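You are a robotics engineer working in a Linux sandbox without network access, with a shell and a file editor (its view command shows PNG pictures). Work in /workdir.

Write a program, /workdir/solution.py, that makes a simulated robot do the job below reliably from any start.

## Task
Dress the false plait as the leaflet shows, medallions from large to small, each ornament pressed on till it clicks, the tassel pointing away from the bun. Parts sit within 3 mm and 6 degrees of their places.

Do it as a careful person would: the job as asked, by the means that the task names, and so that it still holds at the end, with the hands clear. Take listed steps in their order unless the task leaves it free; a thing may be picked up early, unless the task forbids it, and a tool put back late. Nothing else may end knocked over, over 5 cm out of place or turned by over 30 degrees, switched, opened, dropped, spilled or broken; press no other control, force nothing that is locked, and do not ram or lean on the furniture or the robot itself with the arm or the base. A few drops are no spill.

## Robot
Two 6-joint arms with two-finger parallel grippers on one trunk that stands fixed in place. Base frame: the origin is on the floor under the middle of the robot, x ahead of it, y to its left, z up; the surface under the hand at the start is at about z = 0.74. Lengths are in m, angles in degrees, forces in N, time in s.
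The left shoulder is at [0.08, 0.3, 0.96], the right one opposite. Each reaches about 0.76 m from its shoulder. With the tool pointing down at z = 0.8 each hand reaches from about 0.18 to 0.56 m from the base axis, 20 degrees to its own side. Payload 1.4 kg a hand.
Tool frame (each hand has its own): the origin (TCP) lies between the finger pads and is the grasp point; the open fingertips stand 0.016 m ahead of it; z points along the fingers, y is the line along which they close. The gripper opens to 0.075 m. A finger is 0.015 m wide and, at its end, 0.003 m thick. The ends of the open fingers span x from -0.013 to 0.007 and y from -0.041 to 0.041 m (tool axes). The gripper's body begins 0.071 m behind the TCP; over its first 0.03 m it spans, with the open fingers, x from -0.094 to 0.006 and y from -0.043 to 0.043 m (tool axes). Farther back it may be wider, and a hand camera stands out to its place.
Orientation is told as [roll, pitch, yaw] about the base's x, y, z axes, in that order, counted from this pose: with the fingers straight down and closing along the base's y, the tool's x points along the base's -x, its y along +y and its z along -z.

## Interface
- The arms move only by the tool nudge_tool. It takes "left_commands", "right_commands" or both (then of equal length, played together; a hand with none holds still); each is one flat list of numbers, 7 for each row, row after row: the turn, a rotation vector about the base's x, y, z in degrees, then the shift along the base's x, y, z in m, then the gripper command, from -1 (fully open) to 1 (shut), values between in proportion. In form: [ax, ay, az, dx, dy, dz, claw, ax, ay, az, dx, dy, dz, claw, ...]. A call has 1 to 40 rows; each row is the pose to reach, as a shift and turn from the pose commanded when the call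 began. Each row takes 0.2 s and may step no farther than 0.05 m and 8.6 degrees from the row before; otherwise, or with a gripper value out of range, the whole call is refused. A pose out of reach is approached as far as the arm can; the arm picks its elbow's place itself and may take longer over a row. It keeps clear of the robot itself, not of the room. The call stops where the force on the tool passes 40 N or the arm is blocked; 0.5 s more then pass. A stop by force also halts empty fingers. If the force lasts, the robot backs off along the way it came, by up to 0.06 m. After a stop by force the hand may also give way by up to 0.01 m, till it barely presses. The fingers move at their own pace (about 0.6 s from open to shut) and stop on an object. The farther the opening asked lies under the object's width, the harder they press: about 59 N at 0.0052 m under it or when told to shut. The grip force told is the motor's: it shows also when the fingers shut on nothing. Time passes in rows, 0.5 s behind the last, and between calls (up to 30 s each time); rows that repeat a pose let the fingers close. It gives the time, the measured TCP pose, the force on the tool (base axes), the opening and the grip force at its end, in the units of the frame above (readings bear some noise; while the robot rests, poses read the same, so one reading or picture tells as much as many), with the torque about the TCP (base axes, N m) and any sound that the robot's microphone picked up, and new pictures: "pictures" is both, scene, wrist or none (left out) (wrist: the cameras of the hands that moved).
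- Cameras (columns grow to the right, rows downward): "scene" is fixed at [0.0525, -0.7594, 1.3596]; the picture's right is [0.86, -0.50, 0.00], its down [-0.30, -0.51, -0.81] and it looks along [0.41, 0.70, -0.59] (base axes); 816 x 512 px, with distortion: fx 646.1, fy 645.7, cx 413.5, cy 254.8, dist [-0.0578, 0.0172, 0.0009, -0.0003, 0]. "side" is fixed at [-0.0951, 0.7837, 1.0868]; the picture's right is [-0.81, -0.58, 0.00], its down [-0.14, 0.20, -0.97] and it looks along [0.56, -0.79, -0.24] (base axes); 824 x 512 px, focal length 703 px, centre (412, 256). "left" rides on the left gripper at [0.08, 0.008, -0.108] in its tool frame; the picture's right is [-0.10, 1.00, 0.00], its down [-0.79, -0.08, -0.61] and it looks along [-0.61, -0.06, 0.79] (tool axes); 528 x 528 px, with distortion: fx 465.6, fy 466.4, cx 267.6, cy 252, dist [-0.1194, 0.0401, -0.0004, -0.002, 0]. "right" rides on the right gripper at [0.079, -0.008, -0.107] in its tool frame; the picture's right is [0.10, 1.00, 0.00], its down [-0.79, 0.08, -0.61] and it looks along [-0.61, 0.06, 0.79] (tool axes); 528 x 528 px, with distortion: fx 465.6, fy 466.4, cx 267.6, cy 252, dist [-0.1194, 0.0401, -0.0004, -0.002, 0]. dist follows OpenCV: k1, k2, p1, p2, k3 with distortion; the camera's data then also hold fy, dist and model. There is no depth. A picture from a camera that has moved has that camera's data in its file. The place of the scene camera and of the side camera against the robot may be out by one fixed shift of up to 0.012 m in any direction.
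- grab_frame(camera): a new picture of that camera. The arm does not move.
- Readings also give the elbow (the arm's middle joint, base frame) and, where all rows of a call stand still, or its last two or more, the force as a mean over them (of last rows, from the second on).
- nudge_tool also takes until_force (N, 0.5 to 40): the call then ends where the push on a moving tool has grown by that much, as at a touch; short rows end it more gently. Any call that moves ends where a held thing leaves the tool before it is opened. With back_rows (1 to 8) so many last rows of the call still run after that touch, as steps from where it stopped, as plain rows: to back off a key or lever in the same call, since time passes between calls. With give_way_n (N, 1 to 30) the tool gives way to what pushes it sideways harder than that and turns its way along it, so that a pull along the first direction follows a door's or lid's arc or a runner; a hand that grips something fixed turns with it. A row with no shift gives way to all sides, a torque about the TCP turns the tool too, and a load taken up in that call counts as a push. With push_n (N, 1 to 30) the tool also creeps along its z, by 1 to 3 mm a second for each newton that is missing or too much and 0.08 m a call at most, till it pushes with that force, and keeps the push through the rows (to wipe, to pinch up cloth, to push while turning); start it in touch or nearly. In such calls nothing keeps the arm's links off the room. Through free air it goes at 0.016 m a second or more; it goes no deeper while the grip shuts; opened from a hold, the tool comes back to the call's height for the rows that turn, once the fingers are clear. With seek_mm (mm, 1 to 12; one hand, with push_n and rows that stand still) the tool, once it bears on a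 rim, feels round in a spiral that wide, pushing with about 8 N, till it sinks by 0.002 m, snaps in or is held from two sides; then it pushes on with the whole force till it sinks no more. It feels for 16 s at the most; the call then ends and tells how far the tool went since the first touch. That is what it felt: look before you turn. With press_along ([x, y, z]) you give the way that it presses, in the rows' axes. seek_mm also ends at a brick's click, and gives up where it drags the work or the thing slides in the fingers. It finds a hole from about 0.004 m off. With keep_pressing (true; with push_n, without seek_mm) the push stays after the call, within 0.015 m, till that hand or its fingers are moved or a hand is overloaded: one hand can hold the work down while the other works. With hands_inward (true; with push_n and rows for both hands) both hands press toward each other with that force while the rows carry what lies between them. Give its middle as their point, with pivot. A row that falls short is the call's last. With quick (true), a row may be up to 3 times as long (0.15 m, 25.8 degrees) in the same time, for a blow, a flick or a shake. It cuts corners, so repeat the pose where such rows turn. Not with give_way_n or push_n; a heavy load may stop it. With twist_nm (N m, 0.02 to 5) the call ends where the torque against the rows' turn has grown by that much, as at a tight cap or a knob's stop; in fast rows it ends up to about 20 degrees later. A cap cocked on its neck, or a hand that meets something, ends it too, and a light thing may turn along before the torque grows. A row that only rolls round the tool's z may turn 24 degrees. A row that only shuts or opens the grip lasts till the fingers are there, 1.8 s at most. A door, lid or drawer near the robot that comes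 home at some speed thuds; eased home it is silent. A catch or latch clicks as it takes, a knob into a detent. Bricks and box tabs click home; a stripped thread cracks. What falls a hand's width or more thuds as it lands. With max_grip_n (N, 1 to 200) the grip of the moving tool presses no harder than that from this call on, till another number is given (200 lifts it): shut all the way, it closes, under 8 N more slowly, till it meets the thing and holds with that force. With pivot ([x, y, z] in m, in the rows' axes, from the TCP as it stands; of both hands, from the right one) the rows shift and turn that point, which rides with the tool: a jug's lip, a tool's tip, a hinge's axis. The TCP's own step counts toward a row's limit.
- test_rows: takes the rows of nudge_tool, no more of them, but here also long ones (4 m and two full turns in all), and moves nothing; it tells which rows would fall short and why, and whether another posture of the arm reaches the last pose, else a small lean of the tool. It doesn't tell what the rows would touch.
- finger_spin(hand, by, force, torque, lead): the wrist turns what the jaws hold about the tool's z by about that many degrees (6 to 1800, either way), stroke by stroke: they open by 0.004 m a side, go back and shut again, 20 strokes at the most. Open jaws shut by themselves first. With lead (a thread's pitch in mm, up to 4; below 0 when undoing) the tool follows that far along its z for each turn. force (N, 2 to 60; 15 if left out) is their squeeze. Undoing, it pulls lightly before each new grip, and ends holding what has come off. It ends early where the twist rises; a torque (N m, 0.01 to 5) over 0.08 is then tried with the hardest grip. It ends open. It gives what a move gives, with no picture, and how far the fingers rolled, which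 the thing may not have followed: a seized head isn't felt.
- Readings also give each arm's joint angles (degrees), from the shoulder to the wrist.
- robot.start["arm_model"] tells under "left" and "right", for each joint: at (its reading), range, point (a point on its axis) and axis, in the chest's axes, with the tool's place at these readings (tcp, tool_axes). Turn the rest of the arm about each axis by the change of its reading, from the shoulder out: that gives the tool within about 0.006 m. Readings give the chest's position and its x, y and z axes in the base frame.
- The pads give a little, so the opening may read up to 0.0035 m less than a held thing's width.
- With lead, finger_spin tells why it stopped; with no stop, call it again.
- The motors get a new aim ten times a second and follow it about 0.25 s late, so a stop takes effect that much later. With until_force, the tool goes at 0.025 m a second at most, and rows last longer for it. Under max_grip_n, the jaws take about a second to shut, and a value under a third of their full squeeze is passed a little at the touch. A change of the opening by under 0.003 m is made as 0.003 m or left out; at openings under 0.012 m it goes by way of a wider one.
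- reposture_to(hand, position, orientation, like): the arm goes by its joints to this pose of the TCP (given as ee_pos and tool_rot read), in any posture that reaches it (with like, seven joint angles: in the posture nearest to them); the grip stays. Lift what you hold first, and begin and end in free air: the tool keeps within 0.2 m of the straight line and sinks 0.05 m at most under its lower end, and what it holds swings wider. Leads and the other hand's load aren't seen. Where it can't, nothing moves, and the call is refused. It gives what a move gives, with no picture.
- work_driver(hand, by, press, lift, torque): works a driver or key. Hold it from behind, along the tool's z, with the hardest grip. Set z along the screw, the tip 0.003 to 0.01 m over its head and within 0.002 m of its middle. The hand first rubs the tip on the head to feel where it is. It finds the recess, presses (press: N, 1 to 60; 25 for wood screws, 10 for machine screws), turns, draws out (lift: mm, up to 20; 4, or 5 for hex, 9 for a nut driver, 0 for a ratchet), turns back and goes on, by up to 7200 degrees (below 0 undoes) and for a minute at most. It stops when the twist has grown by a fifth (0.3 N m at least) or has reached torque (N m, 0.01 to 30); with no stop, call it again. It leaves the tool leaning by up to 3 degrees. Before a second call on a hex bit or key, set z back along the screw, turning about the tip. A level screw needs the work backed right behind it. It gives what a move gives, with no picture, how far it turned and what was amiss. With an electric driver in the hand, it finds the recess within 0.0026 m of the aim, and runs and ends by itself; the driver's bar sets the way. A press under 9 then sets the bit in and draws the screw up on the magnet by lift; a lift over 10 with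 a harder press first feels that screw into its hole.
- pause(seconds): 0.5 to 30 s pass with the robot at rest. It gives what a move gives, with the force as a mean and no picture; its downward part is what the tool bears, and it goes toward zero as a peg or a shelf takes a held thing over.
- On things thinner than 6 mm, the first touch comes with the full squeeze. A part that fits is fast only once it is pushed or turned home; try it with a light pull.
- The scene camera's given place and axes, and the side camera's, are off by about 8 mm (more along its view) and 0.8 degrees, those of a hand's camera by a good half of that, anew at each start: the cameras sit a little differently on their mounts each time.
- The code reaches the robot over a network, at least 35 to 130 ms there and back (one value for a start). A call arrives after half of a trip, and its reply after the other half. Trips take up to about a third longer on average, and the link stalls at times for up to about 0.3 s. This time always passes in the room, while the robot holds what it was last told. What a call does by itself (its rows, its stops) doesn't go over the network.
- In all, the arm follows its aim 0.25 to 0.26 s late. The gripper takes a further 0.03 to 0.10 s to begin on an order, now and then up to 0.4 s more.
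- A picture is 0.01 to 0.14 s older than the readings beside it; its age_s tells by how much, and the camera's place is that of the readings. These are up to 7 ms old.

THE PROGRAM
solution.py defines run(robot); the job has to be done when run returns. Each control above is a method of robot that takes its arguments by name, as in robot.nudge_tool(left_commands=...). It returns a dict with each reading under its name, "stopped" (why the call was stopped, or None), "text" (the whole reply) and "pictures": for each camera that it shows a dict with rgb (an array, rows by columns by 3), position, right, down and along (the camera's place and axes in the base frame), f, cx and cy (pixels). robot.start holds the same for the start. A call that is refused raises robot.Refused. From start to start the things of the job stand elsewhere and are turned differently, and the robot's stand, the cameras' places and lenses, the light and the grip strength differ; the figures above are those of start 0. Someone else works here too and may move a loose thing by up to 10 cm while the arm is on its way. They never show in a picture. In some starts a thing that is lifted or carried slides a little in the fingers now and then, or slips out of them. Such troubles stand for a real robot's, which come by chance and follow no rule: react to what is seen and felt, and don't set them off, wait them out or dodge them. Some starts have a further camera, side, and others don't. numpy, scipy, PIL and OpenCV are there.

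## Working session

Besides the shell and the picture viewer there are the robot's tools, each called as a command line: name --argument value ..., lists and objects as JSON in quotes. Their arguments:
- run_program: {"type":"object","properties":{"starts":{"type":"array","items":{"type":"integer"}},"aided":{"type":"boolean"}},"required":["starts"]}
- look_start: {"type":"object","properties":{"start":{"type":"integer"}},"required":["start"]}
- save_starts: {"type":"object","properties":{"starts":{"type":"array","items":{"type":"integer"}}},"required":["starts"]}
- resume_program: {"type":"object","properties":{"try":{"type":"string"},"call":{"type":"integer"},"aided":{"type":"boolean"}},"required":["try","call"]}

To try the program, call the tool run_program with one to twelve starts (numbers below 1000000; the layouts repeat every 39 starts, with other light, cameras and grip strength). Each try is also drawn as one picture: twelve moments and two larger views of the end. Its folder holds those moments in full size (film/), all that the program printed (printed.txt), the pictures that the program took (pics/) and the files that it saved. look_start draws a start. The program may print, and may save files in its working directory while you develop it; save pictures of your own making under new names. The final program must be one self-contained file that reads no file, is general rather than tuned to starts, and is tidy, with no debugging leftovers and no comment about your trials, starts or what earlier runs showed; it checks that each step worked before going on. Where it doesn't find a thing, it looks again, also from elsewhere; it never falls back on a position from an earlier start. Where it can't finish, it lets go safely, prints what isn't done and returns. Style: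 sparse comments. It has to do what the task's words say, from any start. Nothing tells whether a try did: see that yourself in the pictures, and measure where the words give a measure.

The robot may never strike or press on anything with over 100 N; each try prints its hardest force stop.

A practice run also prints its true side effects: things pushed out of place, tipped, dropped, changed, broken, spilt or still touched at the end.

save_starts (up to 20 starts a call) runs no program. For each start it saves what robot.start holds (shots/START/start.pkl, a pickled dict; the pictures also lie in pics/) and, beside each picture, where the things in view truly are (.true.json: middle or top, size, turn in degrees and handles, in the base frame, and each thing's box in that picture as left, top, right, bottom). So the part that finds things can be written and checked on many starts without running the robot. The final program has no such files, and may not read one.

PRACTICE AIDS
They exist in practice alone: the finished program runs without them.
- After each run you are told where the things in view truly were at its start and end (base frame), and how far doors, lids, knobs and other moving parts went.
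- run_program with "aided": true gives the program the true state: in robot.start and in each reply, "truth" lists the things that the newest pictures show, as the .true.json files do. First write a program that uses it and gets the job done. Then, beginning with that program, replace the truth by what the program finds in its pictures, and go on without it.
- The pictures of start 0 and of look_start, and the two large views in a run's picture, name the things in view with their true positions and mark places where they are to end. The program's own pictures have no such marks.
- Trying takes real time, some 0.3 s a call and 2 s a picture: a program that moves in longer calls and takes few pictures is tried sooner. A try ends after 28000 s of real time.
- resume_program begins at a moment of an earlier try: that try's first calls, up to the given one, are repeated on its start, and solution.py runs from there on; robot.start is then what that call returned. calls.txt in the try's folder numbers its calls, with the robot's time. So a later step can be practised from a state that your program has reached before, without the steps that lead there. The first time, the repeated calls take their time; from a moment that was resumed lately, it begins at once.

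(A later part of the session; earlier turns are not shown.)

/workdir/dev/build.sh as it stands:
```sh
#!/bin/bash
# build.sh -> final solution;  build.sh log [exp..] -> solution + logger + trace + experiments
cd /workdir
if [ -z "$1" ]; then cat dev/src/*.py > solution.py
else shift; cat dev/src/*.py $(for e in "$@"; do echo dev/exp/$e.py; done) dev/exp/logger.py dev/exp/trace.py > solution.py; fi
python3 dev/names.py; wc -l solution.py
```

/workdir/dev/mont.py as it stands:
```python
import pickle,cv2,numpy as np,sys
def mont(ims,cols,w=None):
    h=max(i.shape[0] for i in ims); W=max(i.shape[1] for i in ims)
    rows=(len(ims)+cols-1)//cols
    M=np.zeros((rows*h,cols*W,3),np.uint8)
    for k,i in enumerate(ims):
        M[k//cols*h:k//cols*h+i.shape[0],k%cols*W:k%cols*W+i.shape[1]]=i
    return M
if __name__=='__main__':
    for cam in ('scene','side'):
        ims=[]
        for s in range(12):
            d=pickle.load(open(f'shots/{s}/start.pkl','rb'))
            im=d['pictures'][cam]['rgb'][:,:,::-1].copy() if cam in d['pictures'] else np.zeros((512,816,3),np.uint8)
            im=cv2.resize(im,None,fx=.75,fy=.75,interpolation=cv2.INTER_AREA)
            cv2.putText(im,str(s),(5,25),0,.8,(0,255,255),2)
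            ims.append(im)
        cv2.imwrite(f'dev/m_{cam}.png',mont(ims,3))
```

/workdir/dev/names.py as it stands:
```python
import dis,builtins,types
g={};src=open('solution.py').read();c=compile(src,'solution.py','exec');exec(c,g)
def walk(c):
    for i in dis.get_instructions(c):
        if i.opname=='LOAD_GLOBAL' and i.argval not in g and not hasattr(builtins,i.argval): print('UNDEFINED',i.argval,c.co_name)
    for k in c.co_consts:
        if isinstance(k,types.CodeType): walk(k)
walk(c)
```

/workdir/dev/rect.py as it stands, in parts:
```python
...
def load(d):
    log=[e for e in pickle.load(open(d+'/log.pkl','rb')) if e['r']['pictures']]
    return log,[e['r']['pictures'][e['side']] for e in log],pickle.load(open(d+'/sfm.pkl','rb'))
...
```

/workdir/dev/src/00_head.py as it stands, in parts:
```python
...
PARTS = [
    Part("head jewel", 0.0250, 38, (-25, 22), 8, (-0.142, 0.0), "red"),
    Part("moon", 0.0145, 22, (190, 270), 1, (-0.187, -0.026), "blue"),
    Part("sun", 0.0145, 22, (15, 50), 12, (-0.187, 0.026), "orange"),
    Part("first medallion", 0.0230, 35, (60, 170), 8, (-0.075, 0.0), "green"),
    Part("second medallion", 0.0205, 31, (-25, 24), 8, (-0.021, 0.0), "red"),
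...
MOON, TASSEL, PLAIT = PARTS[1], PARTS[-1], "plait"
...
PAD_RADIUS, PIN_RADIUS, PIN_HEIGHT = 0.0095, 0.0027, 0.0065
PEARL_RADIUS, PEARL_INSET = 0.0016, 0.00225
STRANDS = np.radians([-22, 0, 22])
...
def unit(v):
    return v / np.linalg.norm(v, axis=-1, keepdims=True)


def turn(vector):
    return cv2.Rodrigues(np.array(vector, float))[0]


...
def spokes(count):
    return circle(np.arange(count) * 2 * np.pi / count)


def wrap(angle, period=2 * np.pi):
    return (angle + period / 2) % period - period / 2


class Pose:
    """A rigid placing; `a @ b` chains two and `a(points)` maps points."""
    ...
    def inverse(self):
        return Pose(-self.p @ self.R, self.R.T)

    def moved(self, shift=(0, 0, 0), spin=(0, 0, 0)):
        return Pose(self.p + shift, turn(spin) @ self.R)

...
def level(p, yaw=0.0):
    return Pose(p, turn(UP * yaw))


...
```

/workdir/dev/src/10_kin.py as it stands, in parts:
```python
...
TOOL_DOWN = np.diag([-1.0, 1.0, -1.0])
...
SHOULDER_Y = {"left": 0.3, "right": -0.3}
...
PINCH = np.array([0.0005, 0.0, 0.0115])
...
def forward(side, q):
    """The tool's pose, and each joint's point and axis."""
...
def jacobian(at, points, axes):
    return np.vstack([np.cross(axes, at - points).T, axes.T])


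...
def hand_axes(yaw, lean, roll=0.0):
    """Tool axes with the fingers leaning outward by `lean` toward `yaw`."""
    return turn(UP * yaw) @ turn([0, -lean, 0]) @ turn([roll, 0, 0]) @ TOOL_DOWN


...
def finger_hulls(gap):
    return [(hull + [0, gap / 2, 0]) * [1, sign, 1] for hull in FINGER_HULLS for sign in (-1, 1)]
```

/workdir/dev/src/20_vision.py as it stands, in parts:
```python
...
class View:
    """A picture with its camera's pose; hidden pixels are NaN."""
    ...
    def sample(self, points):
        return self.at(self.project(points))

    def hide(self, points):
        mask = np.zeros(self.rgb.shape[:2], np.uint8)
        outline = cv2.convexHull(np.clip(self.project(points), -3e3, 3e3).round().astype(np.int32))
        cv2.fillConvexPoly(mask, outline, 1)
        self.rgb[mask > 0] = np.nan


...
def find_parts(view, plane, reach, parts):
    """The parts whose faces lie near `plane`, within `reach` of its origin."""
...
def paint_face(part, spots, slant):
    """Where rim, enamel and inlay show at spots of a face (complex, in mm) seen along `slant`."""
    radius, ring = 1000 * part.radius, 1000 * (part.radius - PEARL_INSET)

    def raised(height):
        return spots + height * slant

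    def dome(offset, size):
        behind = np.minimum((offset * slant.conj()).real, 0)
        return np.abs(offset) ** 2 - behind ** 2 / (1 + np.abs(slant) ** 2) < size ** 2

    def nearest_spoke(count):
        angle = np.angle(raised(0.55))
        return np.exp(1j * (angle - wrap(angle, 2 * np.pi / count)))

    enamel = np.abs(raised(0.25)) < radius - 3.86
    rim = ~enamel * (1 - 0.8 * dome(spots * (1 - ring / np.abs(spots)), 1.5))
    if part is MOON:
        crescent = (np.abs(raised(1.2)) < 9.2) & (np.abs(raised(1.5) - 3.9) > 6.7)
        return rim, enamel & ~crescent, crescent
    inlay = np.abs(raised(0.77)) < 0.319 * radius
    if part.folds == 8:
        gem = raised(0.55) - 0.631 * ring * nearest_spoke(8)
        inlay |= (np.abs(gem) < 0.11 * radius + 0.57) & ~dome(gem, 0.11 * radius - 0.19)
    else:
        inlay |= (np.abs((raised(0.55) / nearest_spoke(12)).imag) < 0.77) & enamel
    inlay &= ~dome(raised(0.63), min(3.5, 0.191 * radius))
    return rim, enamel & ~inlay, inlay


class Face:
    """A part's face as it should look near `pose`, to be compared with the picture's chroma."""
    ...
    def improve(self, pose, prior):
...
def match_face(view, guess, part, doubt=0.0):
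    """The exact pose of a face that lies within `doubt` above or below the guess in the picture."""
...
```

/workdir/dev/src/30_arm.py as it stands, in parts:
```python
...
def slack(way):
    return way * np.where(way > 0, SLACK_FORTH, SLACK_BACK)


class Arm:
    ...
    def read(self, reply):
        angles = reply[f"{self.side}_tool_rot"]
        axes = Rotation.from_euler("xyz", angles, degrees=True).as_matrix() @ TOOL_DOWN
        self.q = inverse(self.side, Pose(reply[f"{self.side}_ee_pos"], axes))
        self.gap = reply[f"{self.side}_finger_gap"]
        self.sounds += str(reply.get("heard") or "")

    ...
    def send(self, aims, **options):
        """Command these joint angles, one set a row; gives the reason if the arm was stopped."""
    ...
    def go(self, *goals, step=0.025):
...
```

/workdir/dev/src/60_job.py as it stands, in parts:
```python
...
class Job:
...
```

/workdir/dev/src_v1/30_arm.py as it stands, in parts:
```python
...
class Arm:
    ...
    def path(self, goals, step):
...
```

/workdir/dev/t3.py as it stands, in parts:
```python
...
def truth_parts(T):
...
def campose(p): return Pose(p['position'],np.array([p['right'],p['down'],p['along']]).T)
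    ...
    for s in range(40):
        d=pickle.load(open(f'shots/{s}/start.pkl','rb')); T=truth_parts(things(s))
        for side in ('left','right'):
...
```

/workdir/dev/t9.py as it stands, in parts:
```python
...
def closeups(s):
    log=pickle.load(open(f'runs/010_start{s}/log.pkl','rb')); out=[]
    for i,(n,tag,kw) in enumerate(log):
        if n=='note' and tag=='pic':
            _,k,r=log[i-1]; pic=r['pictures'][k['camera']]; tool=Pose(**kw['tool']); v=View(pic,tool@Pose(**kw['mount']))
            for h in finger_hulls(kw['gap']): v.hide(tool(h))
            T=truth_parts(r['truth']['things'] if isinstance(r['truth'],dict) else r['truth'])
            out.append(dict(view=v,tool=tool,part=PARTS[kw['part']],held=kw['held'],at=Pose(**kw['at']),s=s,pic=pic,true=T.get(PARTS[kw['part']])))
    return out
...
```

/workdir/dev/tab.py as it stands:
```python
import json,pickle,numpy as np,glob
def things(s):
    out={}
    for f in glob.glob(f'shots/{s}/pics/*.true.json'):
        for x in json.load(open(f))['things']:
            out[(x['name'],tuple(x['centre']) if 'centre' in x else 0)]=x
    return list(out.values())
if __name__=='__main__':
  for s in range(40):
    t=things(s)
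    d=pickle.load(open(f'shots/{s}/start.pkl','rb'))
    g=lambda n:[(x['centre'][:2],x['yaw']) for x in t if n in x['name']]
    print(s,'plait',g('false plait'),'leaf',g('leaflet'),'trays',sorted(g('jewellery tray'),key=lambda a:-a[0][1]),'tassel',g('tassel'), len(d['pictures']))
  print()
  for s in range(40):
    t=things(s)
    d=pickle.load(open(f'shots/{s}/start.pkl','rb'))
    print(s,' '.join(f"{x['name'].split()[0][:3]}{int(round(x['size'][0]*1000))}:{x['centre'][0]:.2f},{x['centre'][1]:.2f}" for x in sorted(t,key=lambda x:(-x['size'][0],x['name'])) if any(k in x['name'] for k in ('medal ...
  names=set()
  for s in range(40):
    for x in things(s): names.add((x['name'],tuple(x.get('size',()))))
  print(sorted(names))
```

View /workdir/dev/a.png

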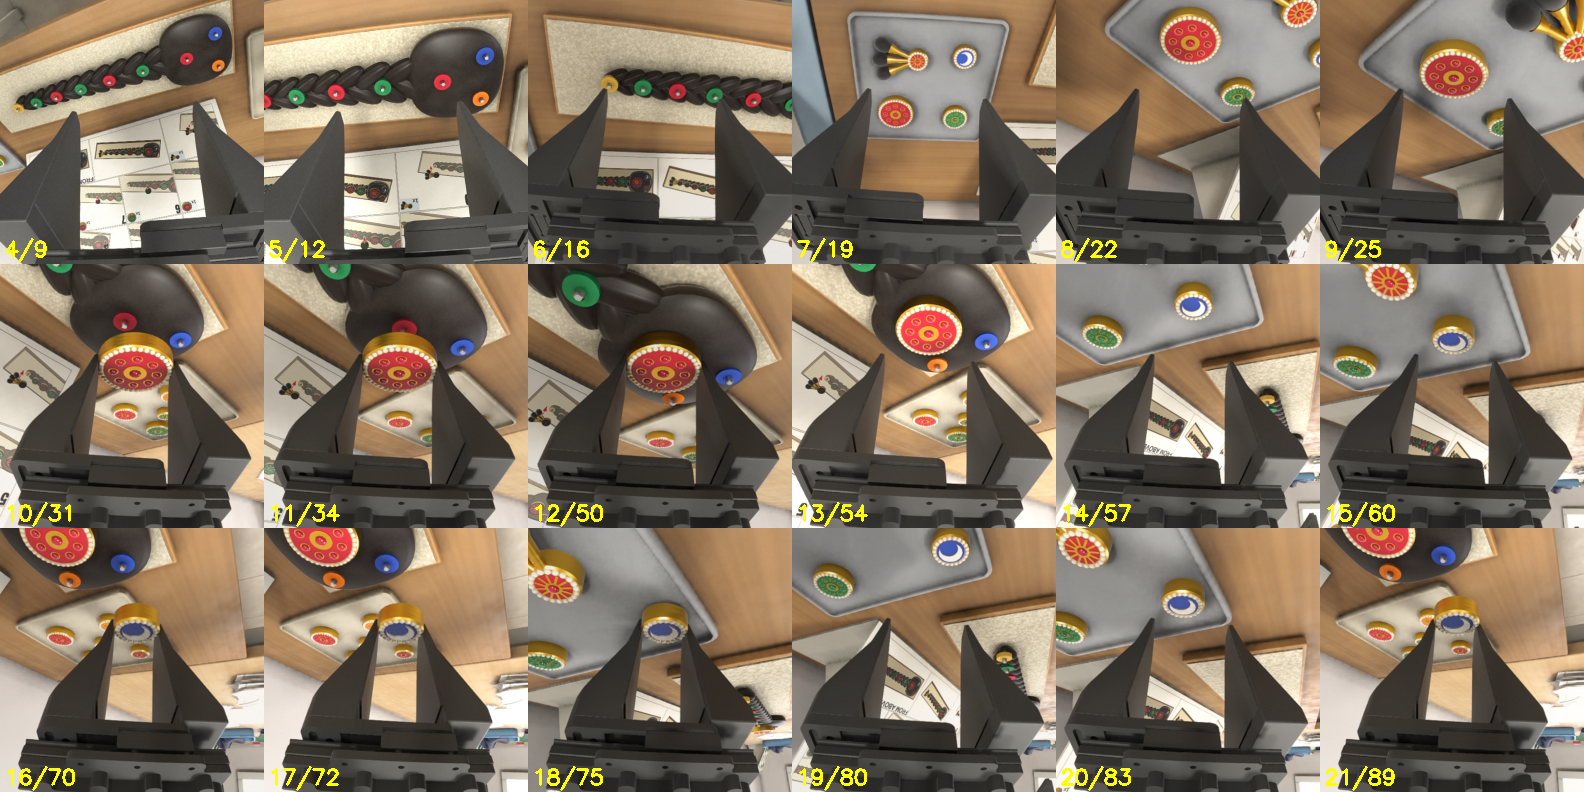

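```bash
cd /workdir && cat > dev/moves.py <<'E'
import sys;sys.path.insert(0,'dev')
from t3 import *
def qof(r,s): return inverse(s,Pose(r[s+'_ee_pos'],Rotation.from_euler('xyz',r[s+'_tool_rot'],degrees=True).as_matrix()@TOOL_DOWN))
def moves(run):
    log=pickle.load(open(f'runs/{run}/log.pkl','rb')); st=log[0][2]
    q={s:qof(st,s) for s in SHOULDER_Y}; aim={s:forward(s,q[s])[0] for s in q}; out=[]
    for i,(n,kw,r) in enumerate(log):
        if n!='nudge_tool' or isinstance(r,str): continue
        s='left' if 'left_commands' in kw else 'right'
        rows=np.reshape(kw[s+'_commands'],(-1,7)); P=[aim[s].moved(x[3:6],np.radians(x[:3])) for x in rows]
        A=np.array([inverse(s,p) for p in P]); q1=qof(r,s)
        out.append(dict(i=i,side=s,q0=q[s],A=A,q1=q1,r=r,kw=kw,claw=rows[-1,6])); q[s]=q1; aim[s]=forward(s,q1)[0] if r['stopped'] else P[-1]
    return out
if __name__=='__main__':
    a,b=map(int,sys.argv[2:4])
    for m in moves(sys.argv[1]):
        if a<=m['i']<b:
            s=m['side'];print(m['i'],len(m['A']),'mv',np.degrees(m['A'][-1]-m['q0']).round(1),'err',np.degrees(m['q1']-m['A'][-1]).round(2),(forward(s,m['q1'])[0](PINCH)*1e3).round(1),np.round(m['r'][s+'_ft_force']),m['r'].get('heard',''))
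E
python3 dev/moves.py 014_start0 20 70 | sed 's/  */ /g'
```

```text
21 20 mv [ -5.2 16.3 -6.7 -19. 17.3 50.9] err [-0.01 -0.32 0.55 -0.15 0.06 0.12] [ 459.8 -393.6 815.3] [-2. 0. -0.] 
24 8 mv [ 0.1 4. 2.9 -7.3 -0.4 -0.3] err [ 0.02 -0.34 0.49 -0.05 -0.25 -0.22] [ 459.3 -394.2 778.2] [-2. 1. 0.] 
27 6 mv [ 0.3 1.8 1. -3.3 -0.4 -0.2] err [ 0.09 -0.05 -0.03 0.41 -0.12 0.06] [ 460.2 -392.9 763.4] [ 1. -0. 1.] 
28 7 mv [-0.1 1.9 0.6 -2.8 0.1 -0.1] err [ 0.01 -0.26 0.25 0.07 -0.04 0.07] [ 460.4 -393.3 749.8] [-2. 0. 0.] 
29 3 mv [-0. 0.3 -0.3 -0.1 0. -0.1] err [-0.01 -0.32 0.34 -0.04 -0.09 0.07] [ 460.5 -393.6 749.9] [-2. 0. -0.] 
30 33 mv [ 72.3 17.6 -51.2 24.2 -21.7 -71.7] err [ 0.28 -0.21 0.24 -0.16 -0.05 0.01] [352.6 150.6 829.4] [2. 2. 0.] 
33 6 mv [-1.2 2.4 -1.6 -0. 0.7 0.2] err [-0.09 -0.12 0.15 -0.32 -0.07 -0.01] [363.1 147.2 816.5] [-1. -2. -0.] 
36 8 mv [ 0.2 1.3 2. -2.8 0.1 -0.1] err [-0.01 -0.52 -0.3 0.09 -0.14 0.05] [362.6 149.9 803.1] [-5. -9. -0.] 
37 5 mv [ 0. 0. -0. 0.6 0.2 -0. ] err [ 0.02 -0.08 0.05 0.14 -0.19 0.06] [360.7 147.2 803.1] [-2. -3. 0.] 
38 5 mv [-0. -0. 0. -0.2 0.1 -0.1] err [-0.02 -0.03 0.04 0.12 -0.02 0.08] [360.5 147.3 803.2] [-0. -0. -1.] 
39 17 mv [ 0. 6.7 4.4 -0.9 0.4 -0.3] err [ 0.01 -5.78 -2.6 -1.47 -0.42 0.21] [359.8 146.4 787.5] [-4. -6. 14.] 
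40 3 mv [-0. 7.3 3.4 2.5 0.5 -0.2] err [ 0.06 -7.34 -3.15 -2.63 -0.46 0.24] [359. 146.1 786.6] [ 0. -1. 19.] 
41 3 mv [-0.1 8.5 3.8 3.4 0.5 -0.2] err [ 0.07 -8.34 -3.94 -3.15 -0.47 0.21] [358.5 145.8 786. ] [-4. -6. 22.] 
42 3 mv [-0.1 9.5 4.6 3.9 0.5 -0.2] err [ 0.06 -9.44 -4.2 -3.91 -0.5 0.28] [357.4 144. 783.9] [-2. -3. 25.] 
43 3 mv [-0.1 10.6 4.8 4.7 0.6 -0.3] err [ 0.12 -10.29 -4.7 -4.57 -0.53 0.27] [355.8 142.8 780.7] [ 0. -0. 27.] 
44 3 mv [-0.1 11.4 5.3 5.3 0.6 -0.3] err [ 0.12 -12. -5.86 -5.62 -0.78 0.18] [359.3 147.4 788.7] [0. 1. 4.] 
45 6 mv [-0. 0. 0. -0. 0. -0.] err [-0.03 -0.06 -0.08 0.02 0.08 0.04] [359.6 147.8 789.6] [ 0. -0. 4.] 
46 2 mv [-0. -0. 0. -0. 0. 0.] err [-0.02 0.04 -0.07 0.03 0.01 0.02] [359.8 147.8 789.6] [-2. -3. 1.] 
47 3 mv [ 0. -0. 0.1 -0. -0. -0. ] err [ 0.03 2.06 -2.81 0.78 -0.11 -0.03] [362.2 151.8 784.4] [1. 2. 3.] snap
48 6 mv [ 0. -0. 0. -0. 0. 0.] err [ 0. -0.02 -0.05 0.07 0. -0. ] [362.2 151.8 784.8] [1. 2. 2.] 
49 2 mv [ 0. -0. 0. -0. -0. -0.] err [ 0.01 0.01 -0.03 0.03 -0. -0.01] [362.1 151.9 784.9] [1. 2. 1.] 
52 3 mv [-0. -0. 0. -0. 0. 0.] err [ 0.02 -0.01 0. 0.01 -0.01 -0.02] [362. 151.9 784.9] [1. 1. 1.] 
53 11 mv [ 0. -1.6 -8.2 9.9 -0. -0. ] err [-0.08 0.6 1.21 -1.19 -0.03 0.02] [361.7 149.8 824. ] [-2. -5. -2.] 
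56 27 mv [-64.5 -46.9 83.9 -29.5 29.3 78.3] err [ 0.24 0.56 0.5 -0.78 0.11 -0.32] [ 376.5 -306.4 801.8] [ 1. -0. 0.] 
59 7 mv [ 0.7 4.5 2.8 -8. -0.5 -0.5] err [ 0.05 0.6 0.2 -0.31 0.03 -0.29] [ 375.2 -303.1 768.2] [ 1. -0. -0.] 
62 5 mv [ 0.6 1.9 0.7 -3.4 -0.9 -0.3] err [ 0.29 0.61 0.39 -0.3 -0.01 -0.19] [ 373.9 -300.6 752.9] [ 0. -1. -0.] 
63 5 mv [ 0. 0. -0. -1. -0.5 -0. ] err [-0.03 0.06 0.02 -0.51 0.11 0.09] [ 380. -302.7 753. ] [-0. -0. 0.] 
64 5 mv [-0. 0. 0. 0.4 -0.1 -0.1] err [ 0.02 0.01 0. -0.44 -0.06 -0.04] [ 379.9 -303. 752.9] [0. 0. 1.] 
65 5 mv [-0. -0. 0. 0.4 0. 0. ] err [ 0.07 0.01 0.03 -0.45 -0.02 0. ] [ 379.8 -302.6 752.8] [ 1. -2. 1.] 
66 5 mv [ 0. -0. 0. 0.4 -0.1 -0.1] err [-0.05 0. 0.02 -0.29 0.16 0.14] [ 379.3 -302.7 752.7] [ 1. -1. 0.] 
67 6 mv [-0.3 2. 0.1 -1.5 0.5 0.1] err [-0.05 -0.88 -0.02 0.46 0.13 -0.12] [ 379.5 -302.6 747.7] [-1. -1. 6.] 
68 3 mv [ 0. 0.9 0. -0.5 -0.1 0.1] err [ 0.06 -0.79 -0.07 0.74 0.38 -0.28] [ 378.3 -301.1 747.4] [-0. -0. 3.] 
69 31 mv [ 68.4 32.5 -80.5 32. -26.6 -66.7] err [ 0.15 -0.38 0.42 -0.1 0.2 0.15] [328. 201.3 840.6] [2. 5. 1.] 
```

```bash
cd /workdir && cat > dev/t17.py <<'E'
# collect pictures with >=3 lying parts; camera by PnP on bearings -> true range / tilt for each sighting
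import sys;sys.path.insert(0,'dev')
from t9 import *
from scipy.optimize import least_squares
out=[]
def add(tag,v,T,F):
    F={p:s for p,s in F.items() if p in T}
    if len(F)<3: return
    def res(x):
        M=Pose(x[:3],turn(x[3:])); r=[]
        for p,s in F.items():
            t=M(T[p].p-c)+c-v.camera.p; d=s.pose.p-v.camera.p
            r+=list(np.cross(t,unit(d))/.0003)+list((M.R[:,2]-s.pose.R[:,2])[:2]/.02)
        return r
    c=np.mean([T[p].p for p in F],0); o=least_squares(res,np.zeros(6),x_scale=.01); M=Pose(o.x[:3],turn(o.x[3:]))
    if o.cost<15: out.append((tag,vars(v)|dict(camera=vars(v.camera),rgb=v.rgb.astype(np.float16)),[(PARTS.index(p),vars(s.pose),np.linalg.norm(M(T[p].p-c)+c-v.camera.p),M.R[:,2]) for p,s in F.items()]))
for s in (0,5,7,14):
    log=pickle.load(open(f'runs/010_start{s}/log.pkl','rb'))
    for i,(n,tag,kw) in enumerate(log):
        if n=='note' and tag=='pic' and not kw['held']:
            _,k,r=log[i-1]; tool=Pose(**kw['tool']); v=View(r['pictures'][k['camera']],tool@Pose(**kw['mount']))
            for h in finger_hulls(kw['gap']): v.hide(tool(h))
            T=truth_parts(r['truth']['things'] if isinstance(r['truth'],dict) else r['truth'])
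            if len(T)>=3: add((s,k['camera']),v,T,find_parts(v,level(kw['at']['p']),.13,list(T)))
for s in range(40):
    d=pickle.load(open(f'shots/{s}/start.pkl','rb')); T=truth_parts(things(s))
    for side,ks in (('left',(3,4,6,7,2)),('right',(0,1,5,8))):
        v=View(d['pictures'][side],campose(d['pictures'][side]))
        tool=Pose(d[side+'_ee_pos'],Rotation.from_euler('xyz',d[side+'_tool_rot'],degrees=True).as_matrix()@TOOL_DOWN)
        for h in finger_hulls(.075): v.hide(tool(h))
        add((s,side),v,T,find_parts(v,level(np.mean([T[PARTS[k]].p for k in ks],0)),.1,[PARTS[k] for k in ks]))
pickle.dump(out,open('dev/t17.pkl','wb'));print(len(out))
E
cat > dev/t18.py <<'E'
import sys;sys.path.insert(0,'dev')
from t3 import *
import t3
D=pickle.load(open('dev/t17.pkl','rb'))
def ev():
    R={}
    for tag,vv,L in D:
        v=View.__new__(View); vars(v).update(vv,camera=Pose(**vv['camera']),rgb=vv['rgb'].astype(np.float32))
        for k,p,d,n in L:
            s=t3.match_face(v,Pose(**p),PARTS[k])
            if not s: continue
            ray=s.pose.p-v.camera.p; ax=unit(np.cross(n,ray))
            R.setdefault((k,d>.3),[]).append((100*(np.linalg.norm(ray)/d-1),np.degrees(np.cross(n,s.pose.R[:,2])@ax),s.support))
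    for k in range(9): print(PARTS[k].name[:6].ljust(6),*['| n%2d range %5.1f +-%.1f tilt %5.1f +-%.1f sc %.2f'%(len(E),E[:,0].mean(),E[:,0].std(),E[:,1].mean(),E[:,1].std(),E[:,2].mean()) for f in (False,True) if (k,f) in R for E in [np.array(R[k,f])]])
if __name__=='__main__': ev()
E
python3 dev/t17.py; python3 dev/t18.py
```

```text
92
head j | n12 range   1.6 +-0.4 tilt  -0.0 +-0.3 sc 0.96 | n32 range   3.4 +-1.0 tilt   0.0 +-0.3 sc 0.96
moon   | n13 range   5.3 +-1.0 tilt   0.6 +-0.7 sc 0.97 | n30 range   7.0 +-1.1 tilt   1.0 +-1.2 sc 0.93
sun    | n25 range   2.1 +-0.7 tilt   0.0 +-0.3 sc 0.96 | n14 range   3.1 +-0.8 tilt  -0.1 +-0.7 sc 0.96
first  | n24 range   3.0 +-0.4 tilt   0.0 +-0.2 sc 0.96 | n 8 range   3.4 +-1.2 tilt  -0.6 +-0.8 sc 0.93
second | n24 range   2.4 +-1.3 tilt  -0.0 +-0.6 sc 0.94 | n14 range   3.0 +-0.7 tilt  -0.0 +-0.5 sc 0.94
third  | n 9 range   3.1 +-0.3 tilt   0.2 +-0.3 sc 0.90 | n26 range   3.9 +-0.9 tilt  -0.2 +-0.6 sc 0.86
fourth | n19 range   2.4 +-0.7 tilt  -0.0 +-0.3 sc 0.94 | n12 range   2.4 +-0.8 tilt   0.1 +-0.8 sc 0.94
fifth  | n27 range   4.3 +-0.6 tilt  -0.2 +-0.2 sc 0.88 | n13 range   5.7 +-1.0 tilt   0.3 +-1.6 sc 0.75
tassel | n13 range   2.6 +-0.5 tilt  -0.2 +-0.2 sc 0.95 | n32 range   4.7 +-1.8 tilt  -0.3 +-0.6 sc 0.94
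```

```bash
cd /workdir && cat > dev/t19.py <<'E'
import sys;sys.path.insert(0,'dev')
from t18 import *
G=dict(inset=2.5,pr=1.5,pg=.8,en=4.3,enz=.25,gr=.61,gs=.107,gs0=-.19,gw=.57,gz=.55,cg=.31,cz=.77,cbz=.63,cgem=.186,cmax=3.4,sw=.75,m1=8.75,mz=1.2,m2=6.4,mx=3.7,mz2=1.5)
def paint_face(part, spots, slant):
    radius = 1000 * part.radius; ring=radius-G['inset']
    def raised(height): return spots + height * slant
    def dome(offset, size):
        behind = np.minimum((offset * slant.conj()).real, 0)
        return np.abs(offset) ** 2 - behind ** 2 / (1 + np.abs(slant) ** 2) < size ** 2
    def nearest_spoke(count):
        angle = np.angle(raised(G['gz']))
        return np.exp(1j * (angle - wrap(angle, 2 * np.pi / count)))
    enamel = np.abs(raised(G['enz'])) < radius - G['en']
    rim = ~enamel * (1 - G['pg'] * dome(spots * (1 - ring / np.abs(spots)), G['pr']))
    if part is MOON:
        crescent = (np.abs(raised(G['mz'])) < G['m1']) & (np.abs(raised(G['mz2']) - G['mx']) > G['m2'])
        return rim, enamel & ~crescent, crescent
    inlay = np.abs(raised(G['cz'])) < G['cg'] * radius
    if part.folds == 8:
        gem = raised(G['gz']) - G['gr'] * (radius-2.25) * nearest_spoke(8)
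        inlay |= (np.abs(gem) < G['gs'] * radius + G['gw']) & ~dome(gem, G['gs'] * radius +G['gs0'])
    else:
        inlay |= (np.abs((raised(G['gz']) / nearest_spoke(12)).imag) < G['sw']) & enamel
    inlay &= ~dome(raised(G['cbz']), min(G['cmax'], G['cgem'] * radius))
    return rim, enamel & ~inlay, inlay
t3.paint_face=paint_face
S=[]
for tag,vv,L in D:
    v=View.__new__(View); vars(v).update(vv,camera=Pose(**vv['camera']),rgb=vv['rgb'].astype(np.float32))
    for k,p,d,n in L:
        if d<.21 and np.isfinite(v.sample(Pose(**p)(spokes(12)*PARTS[k].radius))).all(): S.append([v,PARTS[k],Pose(v.camera.p+unit(p['p']-v.camera.p)*d,p['R'])])
S=[e for p in PARTS for l in [[e for e in S if e[1] is p]] for e in l[::max(1,len(l)//7)]]
print(len(S))
cur={}
def adjust(pose,prior,spread,J,miss,weight):
    st=np.diag(1/np.square(spread)); st[:3,:3]+=np.outer(cur['ray'],cur['ray'])*1e12
    C=np.linalg.inv(J.T*weight@J+st); step=-C@(J.T@(weight*miss)); cur['post']=(miss+J@step).var()
    if cur['once']: raise StopIteration
    return pose.moved(step[:3],step[3:]),C
A0=t3.adjust; t3.adjust=adjust
def cost(sel,upd=False):
    t=0
    for e in S:
        if not sel(e[1]): continue
        cur.update(ray=unit(e[2].p-e[0].camera.p),once=not upd)
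        try: e[2]=Face(e[0],e[2],e[1],1.1).improve(e[2],e[2]).pose
        except StopIteration: pass
        t+=np.log(cur['post'])
    return t
al=lambda p:True; gem=lambda p:p.folds==8; sp=lambda p:p.folds==12 or p is TASSEL; mo=lambda p:p is MOON; nm=lambda p:p is not MOON
P=dict(inset=(.1,al),pr=(.1,al),pg=(.05,al),en=(.1,al),enz=(.15,al),gr=(.006,gem),gs0=(.15,gem),gw=(.1,gem),gz=(.15,nm),cg=(.008,nm),cz=(.15,nm),cbz=(.25,nm),cgem=(.01,nm),cmax=(.15,gem),sw=(.06,sp),m1=(.1,mo),m2=(.15,mo),mx=(.15,mo),mz=(.15,mo))
for rnd in range(4):
    print(cost(al,True)/len(S),flush=True)
    for k,(h,sel) in P.items():
        v=G[k]; c=[]
        for d in (-h,0,h): G[k]=v+d; G['mz2']=G['mz']+.3; c.append(cost(sel))
        cu=c[0]-2*c[1]+c[2]
        G[k]=v+h*float(np.clip((c[0]-c[2])/2/cu if cu>0 else np.sign(c[0]-c[2])*2,-2.5,2.5)); G['mz2']=G['mz']+.3
print({k:round(v,3) for k,v in G.items()},flush=True)
t3.adjust=A0; ev()
E
time python3 dev/t19.py
```

```text
47
4.094624442656958
3.979144582963401
3.950414519054942
3.9417036382435042
{'inset': 2.566, 'pr': 1.293, 'pg': 0.917, 'en': 4.166, 'enz': 0.054, 'gr': 0.615, 'gs': 0.107, 'gs0': -0.224, 'gw': 0.553, 'gz': 0.359, 'cg': 0.316, 'cz': 0.553, 'cbz': 0.45, 'cgem': 0.177, 'cmax': 3.366, 'sw': 0.76, 'm1': 8.806, 'mz': 1.076, 'm2': 6.349, 'mx': 3.732, 'mz2': 1.376}
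head j | n12 range   0.1 +-0.5 tilt  -0.1 +-0.3 sc 0.96 | n32 range   1.8 +-1.0 tilt   0.0 +-0.3 sc 0.96
moon   | n13 range   1.8 +-1.0 tilt   0.3 +-1.0 sc 0.97 | n30 range   4.9 +-1.4 tilt   0.9 +-1.6 sc 0.93
sun    | n25 range  -0.5 +-0.7 tilt  -0.1 +-0.3 sc 0.96 | n14 range   0.5 +-0.8 tilt  -0.6 +-0.8 sc 0.97
first  | n24 range   1.0 +-0.3 tilt   0.1 +-0.2 sc 0.96 | n 8 range   1.9 +-1.4 tilt  -0.8 +-0.8 sc 0.94
second | n24 range   0.6 +-1.5 tilt  -0.2 +-0.8 sc 0.94 | n14 range   1.1 +-0.6 tilt  -0.1 +-0.5 sc 0.95
third  | n 9 range   0.8 +-0.3 tilt   0.2 +-0.3 sc 0.91 | n26 range   2.4 +-1.2 tilt  -0.2 +-0.6 sc 0.88
fourth | n19 range  -0.1 +-0.7 tilt  -0.1 +-0.3 sc 0.94 | n12 range   0.0 +-0.8 tilt  -0.4 +-0.7 sc 0.94
fifth  | n27 range   0.7 +-0.5 tilt  -0.5 +-0.3 sc 0.89 | n13 range   3.4 +-1.2 tilt  -1.2 +-1.7 sc 0.77
tassel | n13 range  -0.4 +-0.5 tilt  -0.3 +-0.2 sc 0.95 | n32 range   1.9 +-1.9 tilt  -1.0 +-0.7 sc 0.94
real	1m20.669s
user	2m39.036s
sys	0m0.382s
```

```bash
cd /workdir && python3 - <<'E'
p='dev/src/20_vision.py'
s=open(p).read()
for a,b in [("np.angle(raised(0.55))","np.angle(raised(0.36))"),("np.abs(raised(0.25)) < radius - 3.86","np.abs(spots) < radius - 4.2"),("(1 - 0.8 * dome(spots * (1 - ring / np.abs(spots)), 1.5))","(1 - 0.9 * dome(spots * (1 - ring / np.abs(spots)), 1.3))"),
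("(np.abs(raised(1.2)) < 9.2) & (np.abs(raised(1.5) - 3.9) > 6.7)","(np.abs(raised(1.05)) < 8.7) & (np.abs(raised(1.35) - 3.7) > 6.3)"),
("np.abs(raised(0.77)) < 0.319 * radius","np.abs(raised(0.55)) < 0.316 * radius"),("raised(0.55) - 0.631 * ring","raised(0.36) - 0.624 * ring"),
("(np.abs(gem) < 0.11 * radius + 0.57) & ~dome(gem, 0.11 * radius - 0.19)","(np.abs(gem) < 0.107 * radius + 0.55) & ~dome(gem, 0.107 * radius - 0.22)"),
("(raised(0.55) / nearest_spoke(12)).imag) < 0.77","(raised(0.36) / nearest_spoke(12)).imag) < 0.76"),("raised(0.63), min(3.5, 0.191 * radius)","raised(0.45), min(3.4, 0.177 * radius)")]:
    assert a in s,a; s=s.replace(a,b)
open(p,'w').write(s)
E
sed -i 's/0.0016, 0.00225/0.0016, 0.00255/' dev/src/00_head.py
cat > dev/t20.py <<'E'
import sys;sys.path.insert(0,'dev')
from moves import *
R=[]
for run in sys.argv[1:]:
  for f in glob.glob(f'runs/{run}*'):
    for m in moves(f[5:]):
        A=m['A'];s=m['side']
        if len(A)<5 or np.abs(A[-2]-A[-3]).max()>1e-4 or forward(s,m['q1'])[0](PINCH)[2]<.775 or m['r']['stopped']: continue
        lead=A[-2]-m['q1']; way=np.sign(A[-2]-A[-1]); mv=(m['q1']-m['q0'])*way
        tool,pts,ax=forward(s,m['q1']); W=tool([-.044,0,-.12]); J=jacobian(W,pts,ax)[2]
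        for j in range(6):
            if mv[j]>.012 and abs(A[-2][j]-A[-1][j])>.008: R.append((j,way[j],np.degrees(lead[j]*way[j]),abs(J[j]),np.degrees(mv[j]),hash((f,s))%1000,np.sin(m['q1'][1])))
R=np.array(R)
for j in range(6):
    for w in (1,-1):
        r=R[(R[:,0]==j)&(R[:,1]==w)]; X=np.c_[np.ones(len(r)),r[:,3],np.minimum(r[:,4],8)/8]; c=np.linalg.lstsq(X,r[:,2],rcond=None)[0]; e=r[:,2]-X@c
        g=np.array([e[r[:,5]==k].mean() for k in r[:,5]])
        print(j+1,w,len(r),'mean %.2f sd %.2f'%(r[:,2].mean(),r[:,2].std()),'coef',c,'lever %.2f..%.2f'%(r[:,3].min(),r[:,3].max()),'res %.2f'%e.std(),'within arm %.2f'%(e-g).std())
E
python3 dev/t20.py 010 012 014
```

```text
1 1 92 mean 0.58 sd 0.13 coef [0.57 0.   0.01] lever 0.00..0.00 res 0.13 within arm 0.11
1 -1 102 mean 0.55 sd 0.15 coef [ 0.59  0.   -0.1 ] lever 0.00..0.00 res 0.14 within arm 0.13
2 1 177 mean 1.37 sd 0.25 coef [ 0.66  2.34 -0.2 ] lever 0.23..0.53 res 0.21 within arm 0.19
2 -1 197 mean 1.48 sd 0.27 coef [ 1.06  1.35 -0.02] lever 0.21..0.52 res 0.26 within arm 0.25
3 1 187 mean 0.79 sd 0.30 coef [0.24 2.05 0.09] lever 0.18..0.34 res 0.28 within arm 0.27
3 -1 255 mean 1.07 sd 0.37 coef [ 0.95 -0.14  0.3 ] lever 0.18..0.31 res 0.35 within arm 0.34
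4 1 256 mean 1.33 sd 0.32 coef [ 1.23 -0.57  0.19] lever 0.00..0.06 res 0.32 within arm 0.29
4 -1 169 mean 1.31 sd 0.32 coef [1.12 2.58 0.14] lever 0.00..0.09 res 0.31 within arm 0.27
5 1 85 mean 1.08 sd 0.19 coef [1.02 7.37 0.04] lever 0.00..0.02 res 0.19 within arm 0.14
5 -1 89 mean 1.12 sd 0.18 coef [1.07 7.07 0.01] lever 0.00..0.02 res 0.17 within arm 0.11
6 1 95 mean 1.04 sd 0.18 coef [0.94 0.   0.14] lever 0.00..0.00 res 0.17 within arm 0.15
6 -1 90 mean 1.03 sd 0.22 coef [0.79 0.   0.32] lever 0.00..0.00 res 0.19 within arm 0.17
```

```bash
cd /workdir && cat > dev/exp/e5.py <<'E'

def run(robot):
    job = Job(robot); arm = job.arms[0]
    arm.go(Pose([.36, -.05, .87], hand_axes(-.7, .35)))
    for j in (1, 2, 3, 4):
        for w in (1, -1):
            e = np.eye(6)[j] * w
            for rows, step in ((1, .25), (3, .1)):
                o = []
                for k in range(10):
                    q = arm.q
                    arm.send([q + slack(e) + e * np.radians(step * k)] * rows + [q])
                    o.append(np.degrees(arm.q - q)[j] * w)
                print('j', j + 1, w, rows, np.array(o))
    print(robot.reposture_to(hand='left', position=[.3, .37, .95], orientation=[0, -5, 0])['text'])
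    print(robot.nudge_tool(left_commands=[0, 0, 0, 0, 0, 0, -1] * 2)['text'][:120])
    print(robot.nudge_tool(left_commands=sum([[0, 0, 0, 0, 0, .04 * k, -1] for k in range(1, 12)], []))['text'])
    print(robot.nudge_tool(left_commands=sum([[0, 0, 0, 0, 0, -.04 * k, -1] for k in range(1, 5)], []))['text'][:120])
E
dev/build.sh log e5
```

```text
1274 solution.py
```

run_program --starts '[0]' --aided true

```text
start 0: the program ran to its end; ended at 202 s after 167 calls; force stops 0; side effects: none; picture: runs/015_start0/film.png
truly, at the start (base frame, m): false plait middle [0.355, 0.006, 0.759], turned -93.0 degrees; large head jewel middle [0.461, -0.395, 0.75], turned -90.0 degrees; sun ornament middle [0.414, 0.293, 0.75], turned -89.0 degrees; moon ornament middle [0.374, -0.31, 0.75], turned -90.0 degrees; large medallion middle [0.499, 0.382, 0.75], turned -89.0 degrees; large medallion middle [0.501, 0.297, 0.75], turned -89.0 degrees; medium medallion middle [0.466, -0.31, 0.75], turned -90.0 degrees; small medallion middle [0.412, 0.383, 0.75], turned -89.0 degrees; small medallion middle [0.455, 0.339, 0.75], turned -89.0 degrees; plait tassel middle [0.381, -0.388, 0.754], turned -90.0 degrees; jewellery tray middle [0.458, 0.339, 0.745], turned -89.0 degrees; jewellery tray middle [0.421, -0.355, 0.745], turned -90.0 degrees; school bottle middle [0.318, -0.63, 0.813], turned -90.0 degrees; plait leaflet middle [0.572, -0.026, 0.873], turned -90.0 degrees; folded uniform t-shirt middle [0.19, 0.655, 0.771], turned -89.0 degrees; folded uniform t-shirt middle [0.193, 0.659, 0.75], turned -91.0 degrees
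truly, at the end (base frame, m): false plait middle [0.355, 0.006, 0.759], turned -93.0 degrees; large head jewel middle [0.461, -0.395, 0.75], turned -90.0 degrees; sun ornament middle [0.414, 0.293, 0.75], turned -89.0 degrees; moon ornament middle [0.374, -0.31, 0.75], turned -90.0 degrees; large medallion middle [0.499, 0.382, 0.75], turned -89.0 degrees; large medallion middle [0.501, 0.297, 0.75], turned -89.0 degrees; medium medallion middle [0.466, -0.31, 0.75], turned -90.0 degrees; small medallion middle [0.412, 0.383, 0.75], turned -89.0 degrees; small medallion middle [0.455, 0.339, 0.75], turned -89.0 degrees; plait tassel middle [0.381, -0.388, 0.754], turned -90.0 degrees; jewellery tray middle [0.458, 0.339, 0.745], turned -89.0 degrees; jewellery tray middle [0.421, -0.355, 0.745], turned -90.0 degrees; school bottle middle [0.318, -0.63, 0.813], turned -90.0 degrees; folded uniform t-shirt middle [0.19, 0.655, 0.771], turned -89.0 degrees; folded uniform t-shirt middle [0.193, 0.659, 0.75], turned -91.0 degrees; bottle leaflet middle [0.517, -0.76, 0.873], turned -90.0 degrees
```

```bash
cd /workdir && grep -v '^right\|^chest\|moment\|_force\|elbow' runs/015_start0/out.txt | sed 's/  */ /g'
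```

```text
j 2 1 1 [-0.04 0.1 -0.02 -0.09 0.09 0.03 0.16 0.23 0.31 0.57]
j 2 1 3 [ 0.02 0.04 -0.01 -0. 0.12 0.03 0.51 0.01 0.81 0.28]
j 2 -1 1 [-0.01 -0. -0. 0.02 -0. -0.06 0.08 0.09 0.11 0.28]
j 2 -1 3 [-0. 0.01 0.02 -0.03 -0. 0.02 0.02 0. 0.12 0.22]
j 3 1 1 [ 0.06 0.43 0.05 0.01 -0. -0.02 0.59 1.08 0.76 1.73]
j 3 1 3 [0.51 0.09 0.03 0.04 0.55 0.71 0.86 0.92 0.75 0.98]
j 3 -1 1 [-0.02 -0. -0.02 -0. 0.2 0.78 0.56 0.73 0.1 0.9 ]
j 3 -1 3 [-0.04 -0.09 0.06 -0.01 0. 0.04 0.49 1.43 1.28 0.5 ]
j 4 1 1 [-0.06 0. -0.01 0.24 0.05 0.6 0.51 0.54 0.84 1.04]
j 4 1 3 [0.19 0.19 0.52 0.46 0.57 0.57 0.28 0.24 0.7 0.76]
j 4 -1 1 [-0.13 0.15 0.22 0.42 0.47 0.4 0.62 0.88 0.88 0.55]
j 4 -1 3 [0.13 0.36 0.69 0.29 0.48 0.58 1.01 1.17 1.38 1.03]
j 5 1 1 [ 0.02 -0. 0.01 0.09 0.21 0.31 0.2 0.49 0.49 0.64]
j 5 1 3 [0.09 0.18 0.22 0.09 0.1 0.21 0.62 0.51 0.6 0.38]
j 5 -1 1 [-0.11 -0. 0.1 0.12 0.41 0.3 0.3 0.41 0.59 0.81]
j 5 -1 3 [ 0.08 -0. 0.22 0.09 0.51 0.51 0.51 0.6 0.61 0.6 ]
time_s: 197.9
left_ee_pos: [0.3081, 0.3742, 0.9488]
left_tool_rot: [1.5, -5.6, 1.3]
left_finger_gap: 0.075
left_joint angles: [-14.3, 1.5, 0.0, 109.5, 63.2, 90.2, -13.0]
time_s: 198.9
left_ee_pos: [0.3073, 0.3733, 0.9485]
left_tool_rot: [1.0, -5.4, 0.7]
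left_
time_s: 200.1
left_ee_pos: [0.3041, 0.3724, 1.049]
left_tool_rot: [1.1, -6.1, 0.5]
left_finger_gap: 0.075
left_joint angles: [-14.4, 1.8, 0.0, 86.2, 85.8, 89.6, -13.8]
left hand out of reach, approached as far as the arm can: row 3 (row 3: joint 4 at its end (1 is at the shoulder); short by 0.017 m and 0.0 degrees)
left joints allow a turn about the tool's z of: [110.0, -140.0]
time_s: 201.5
left_ee_pos: [0.2912, 0.3707, 0.9006]
left_tool_rot: [0.4, -3.3, 0.4]
lef
```

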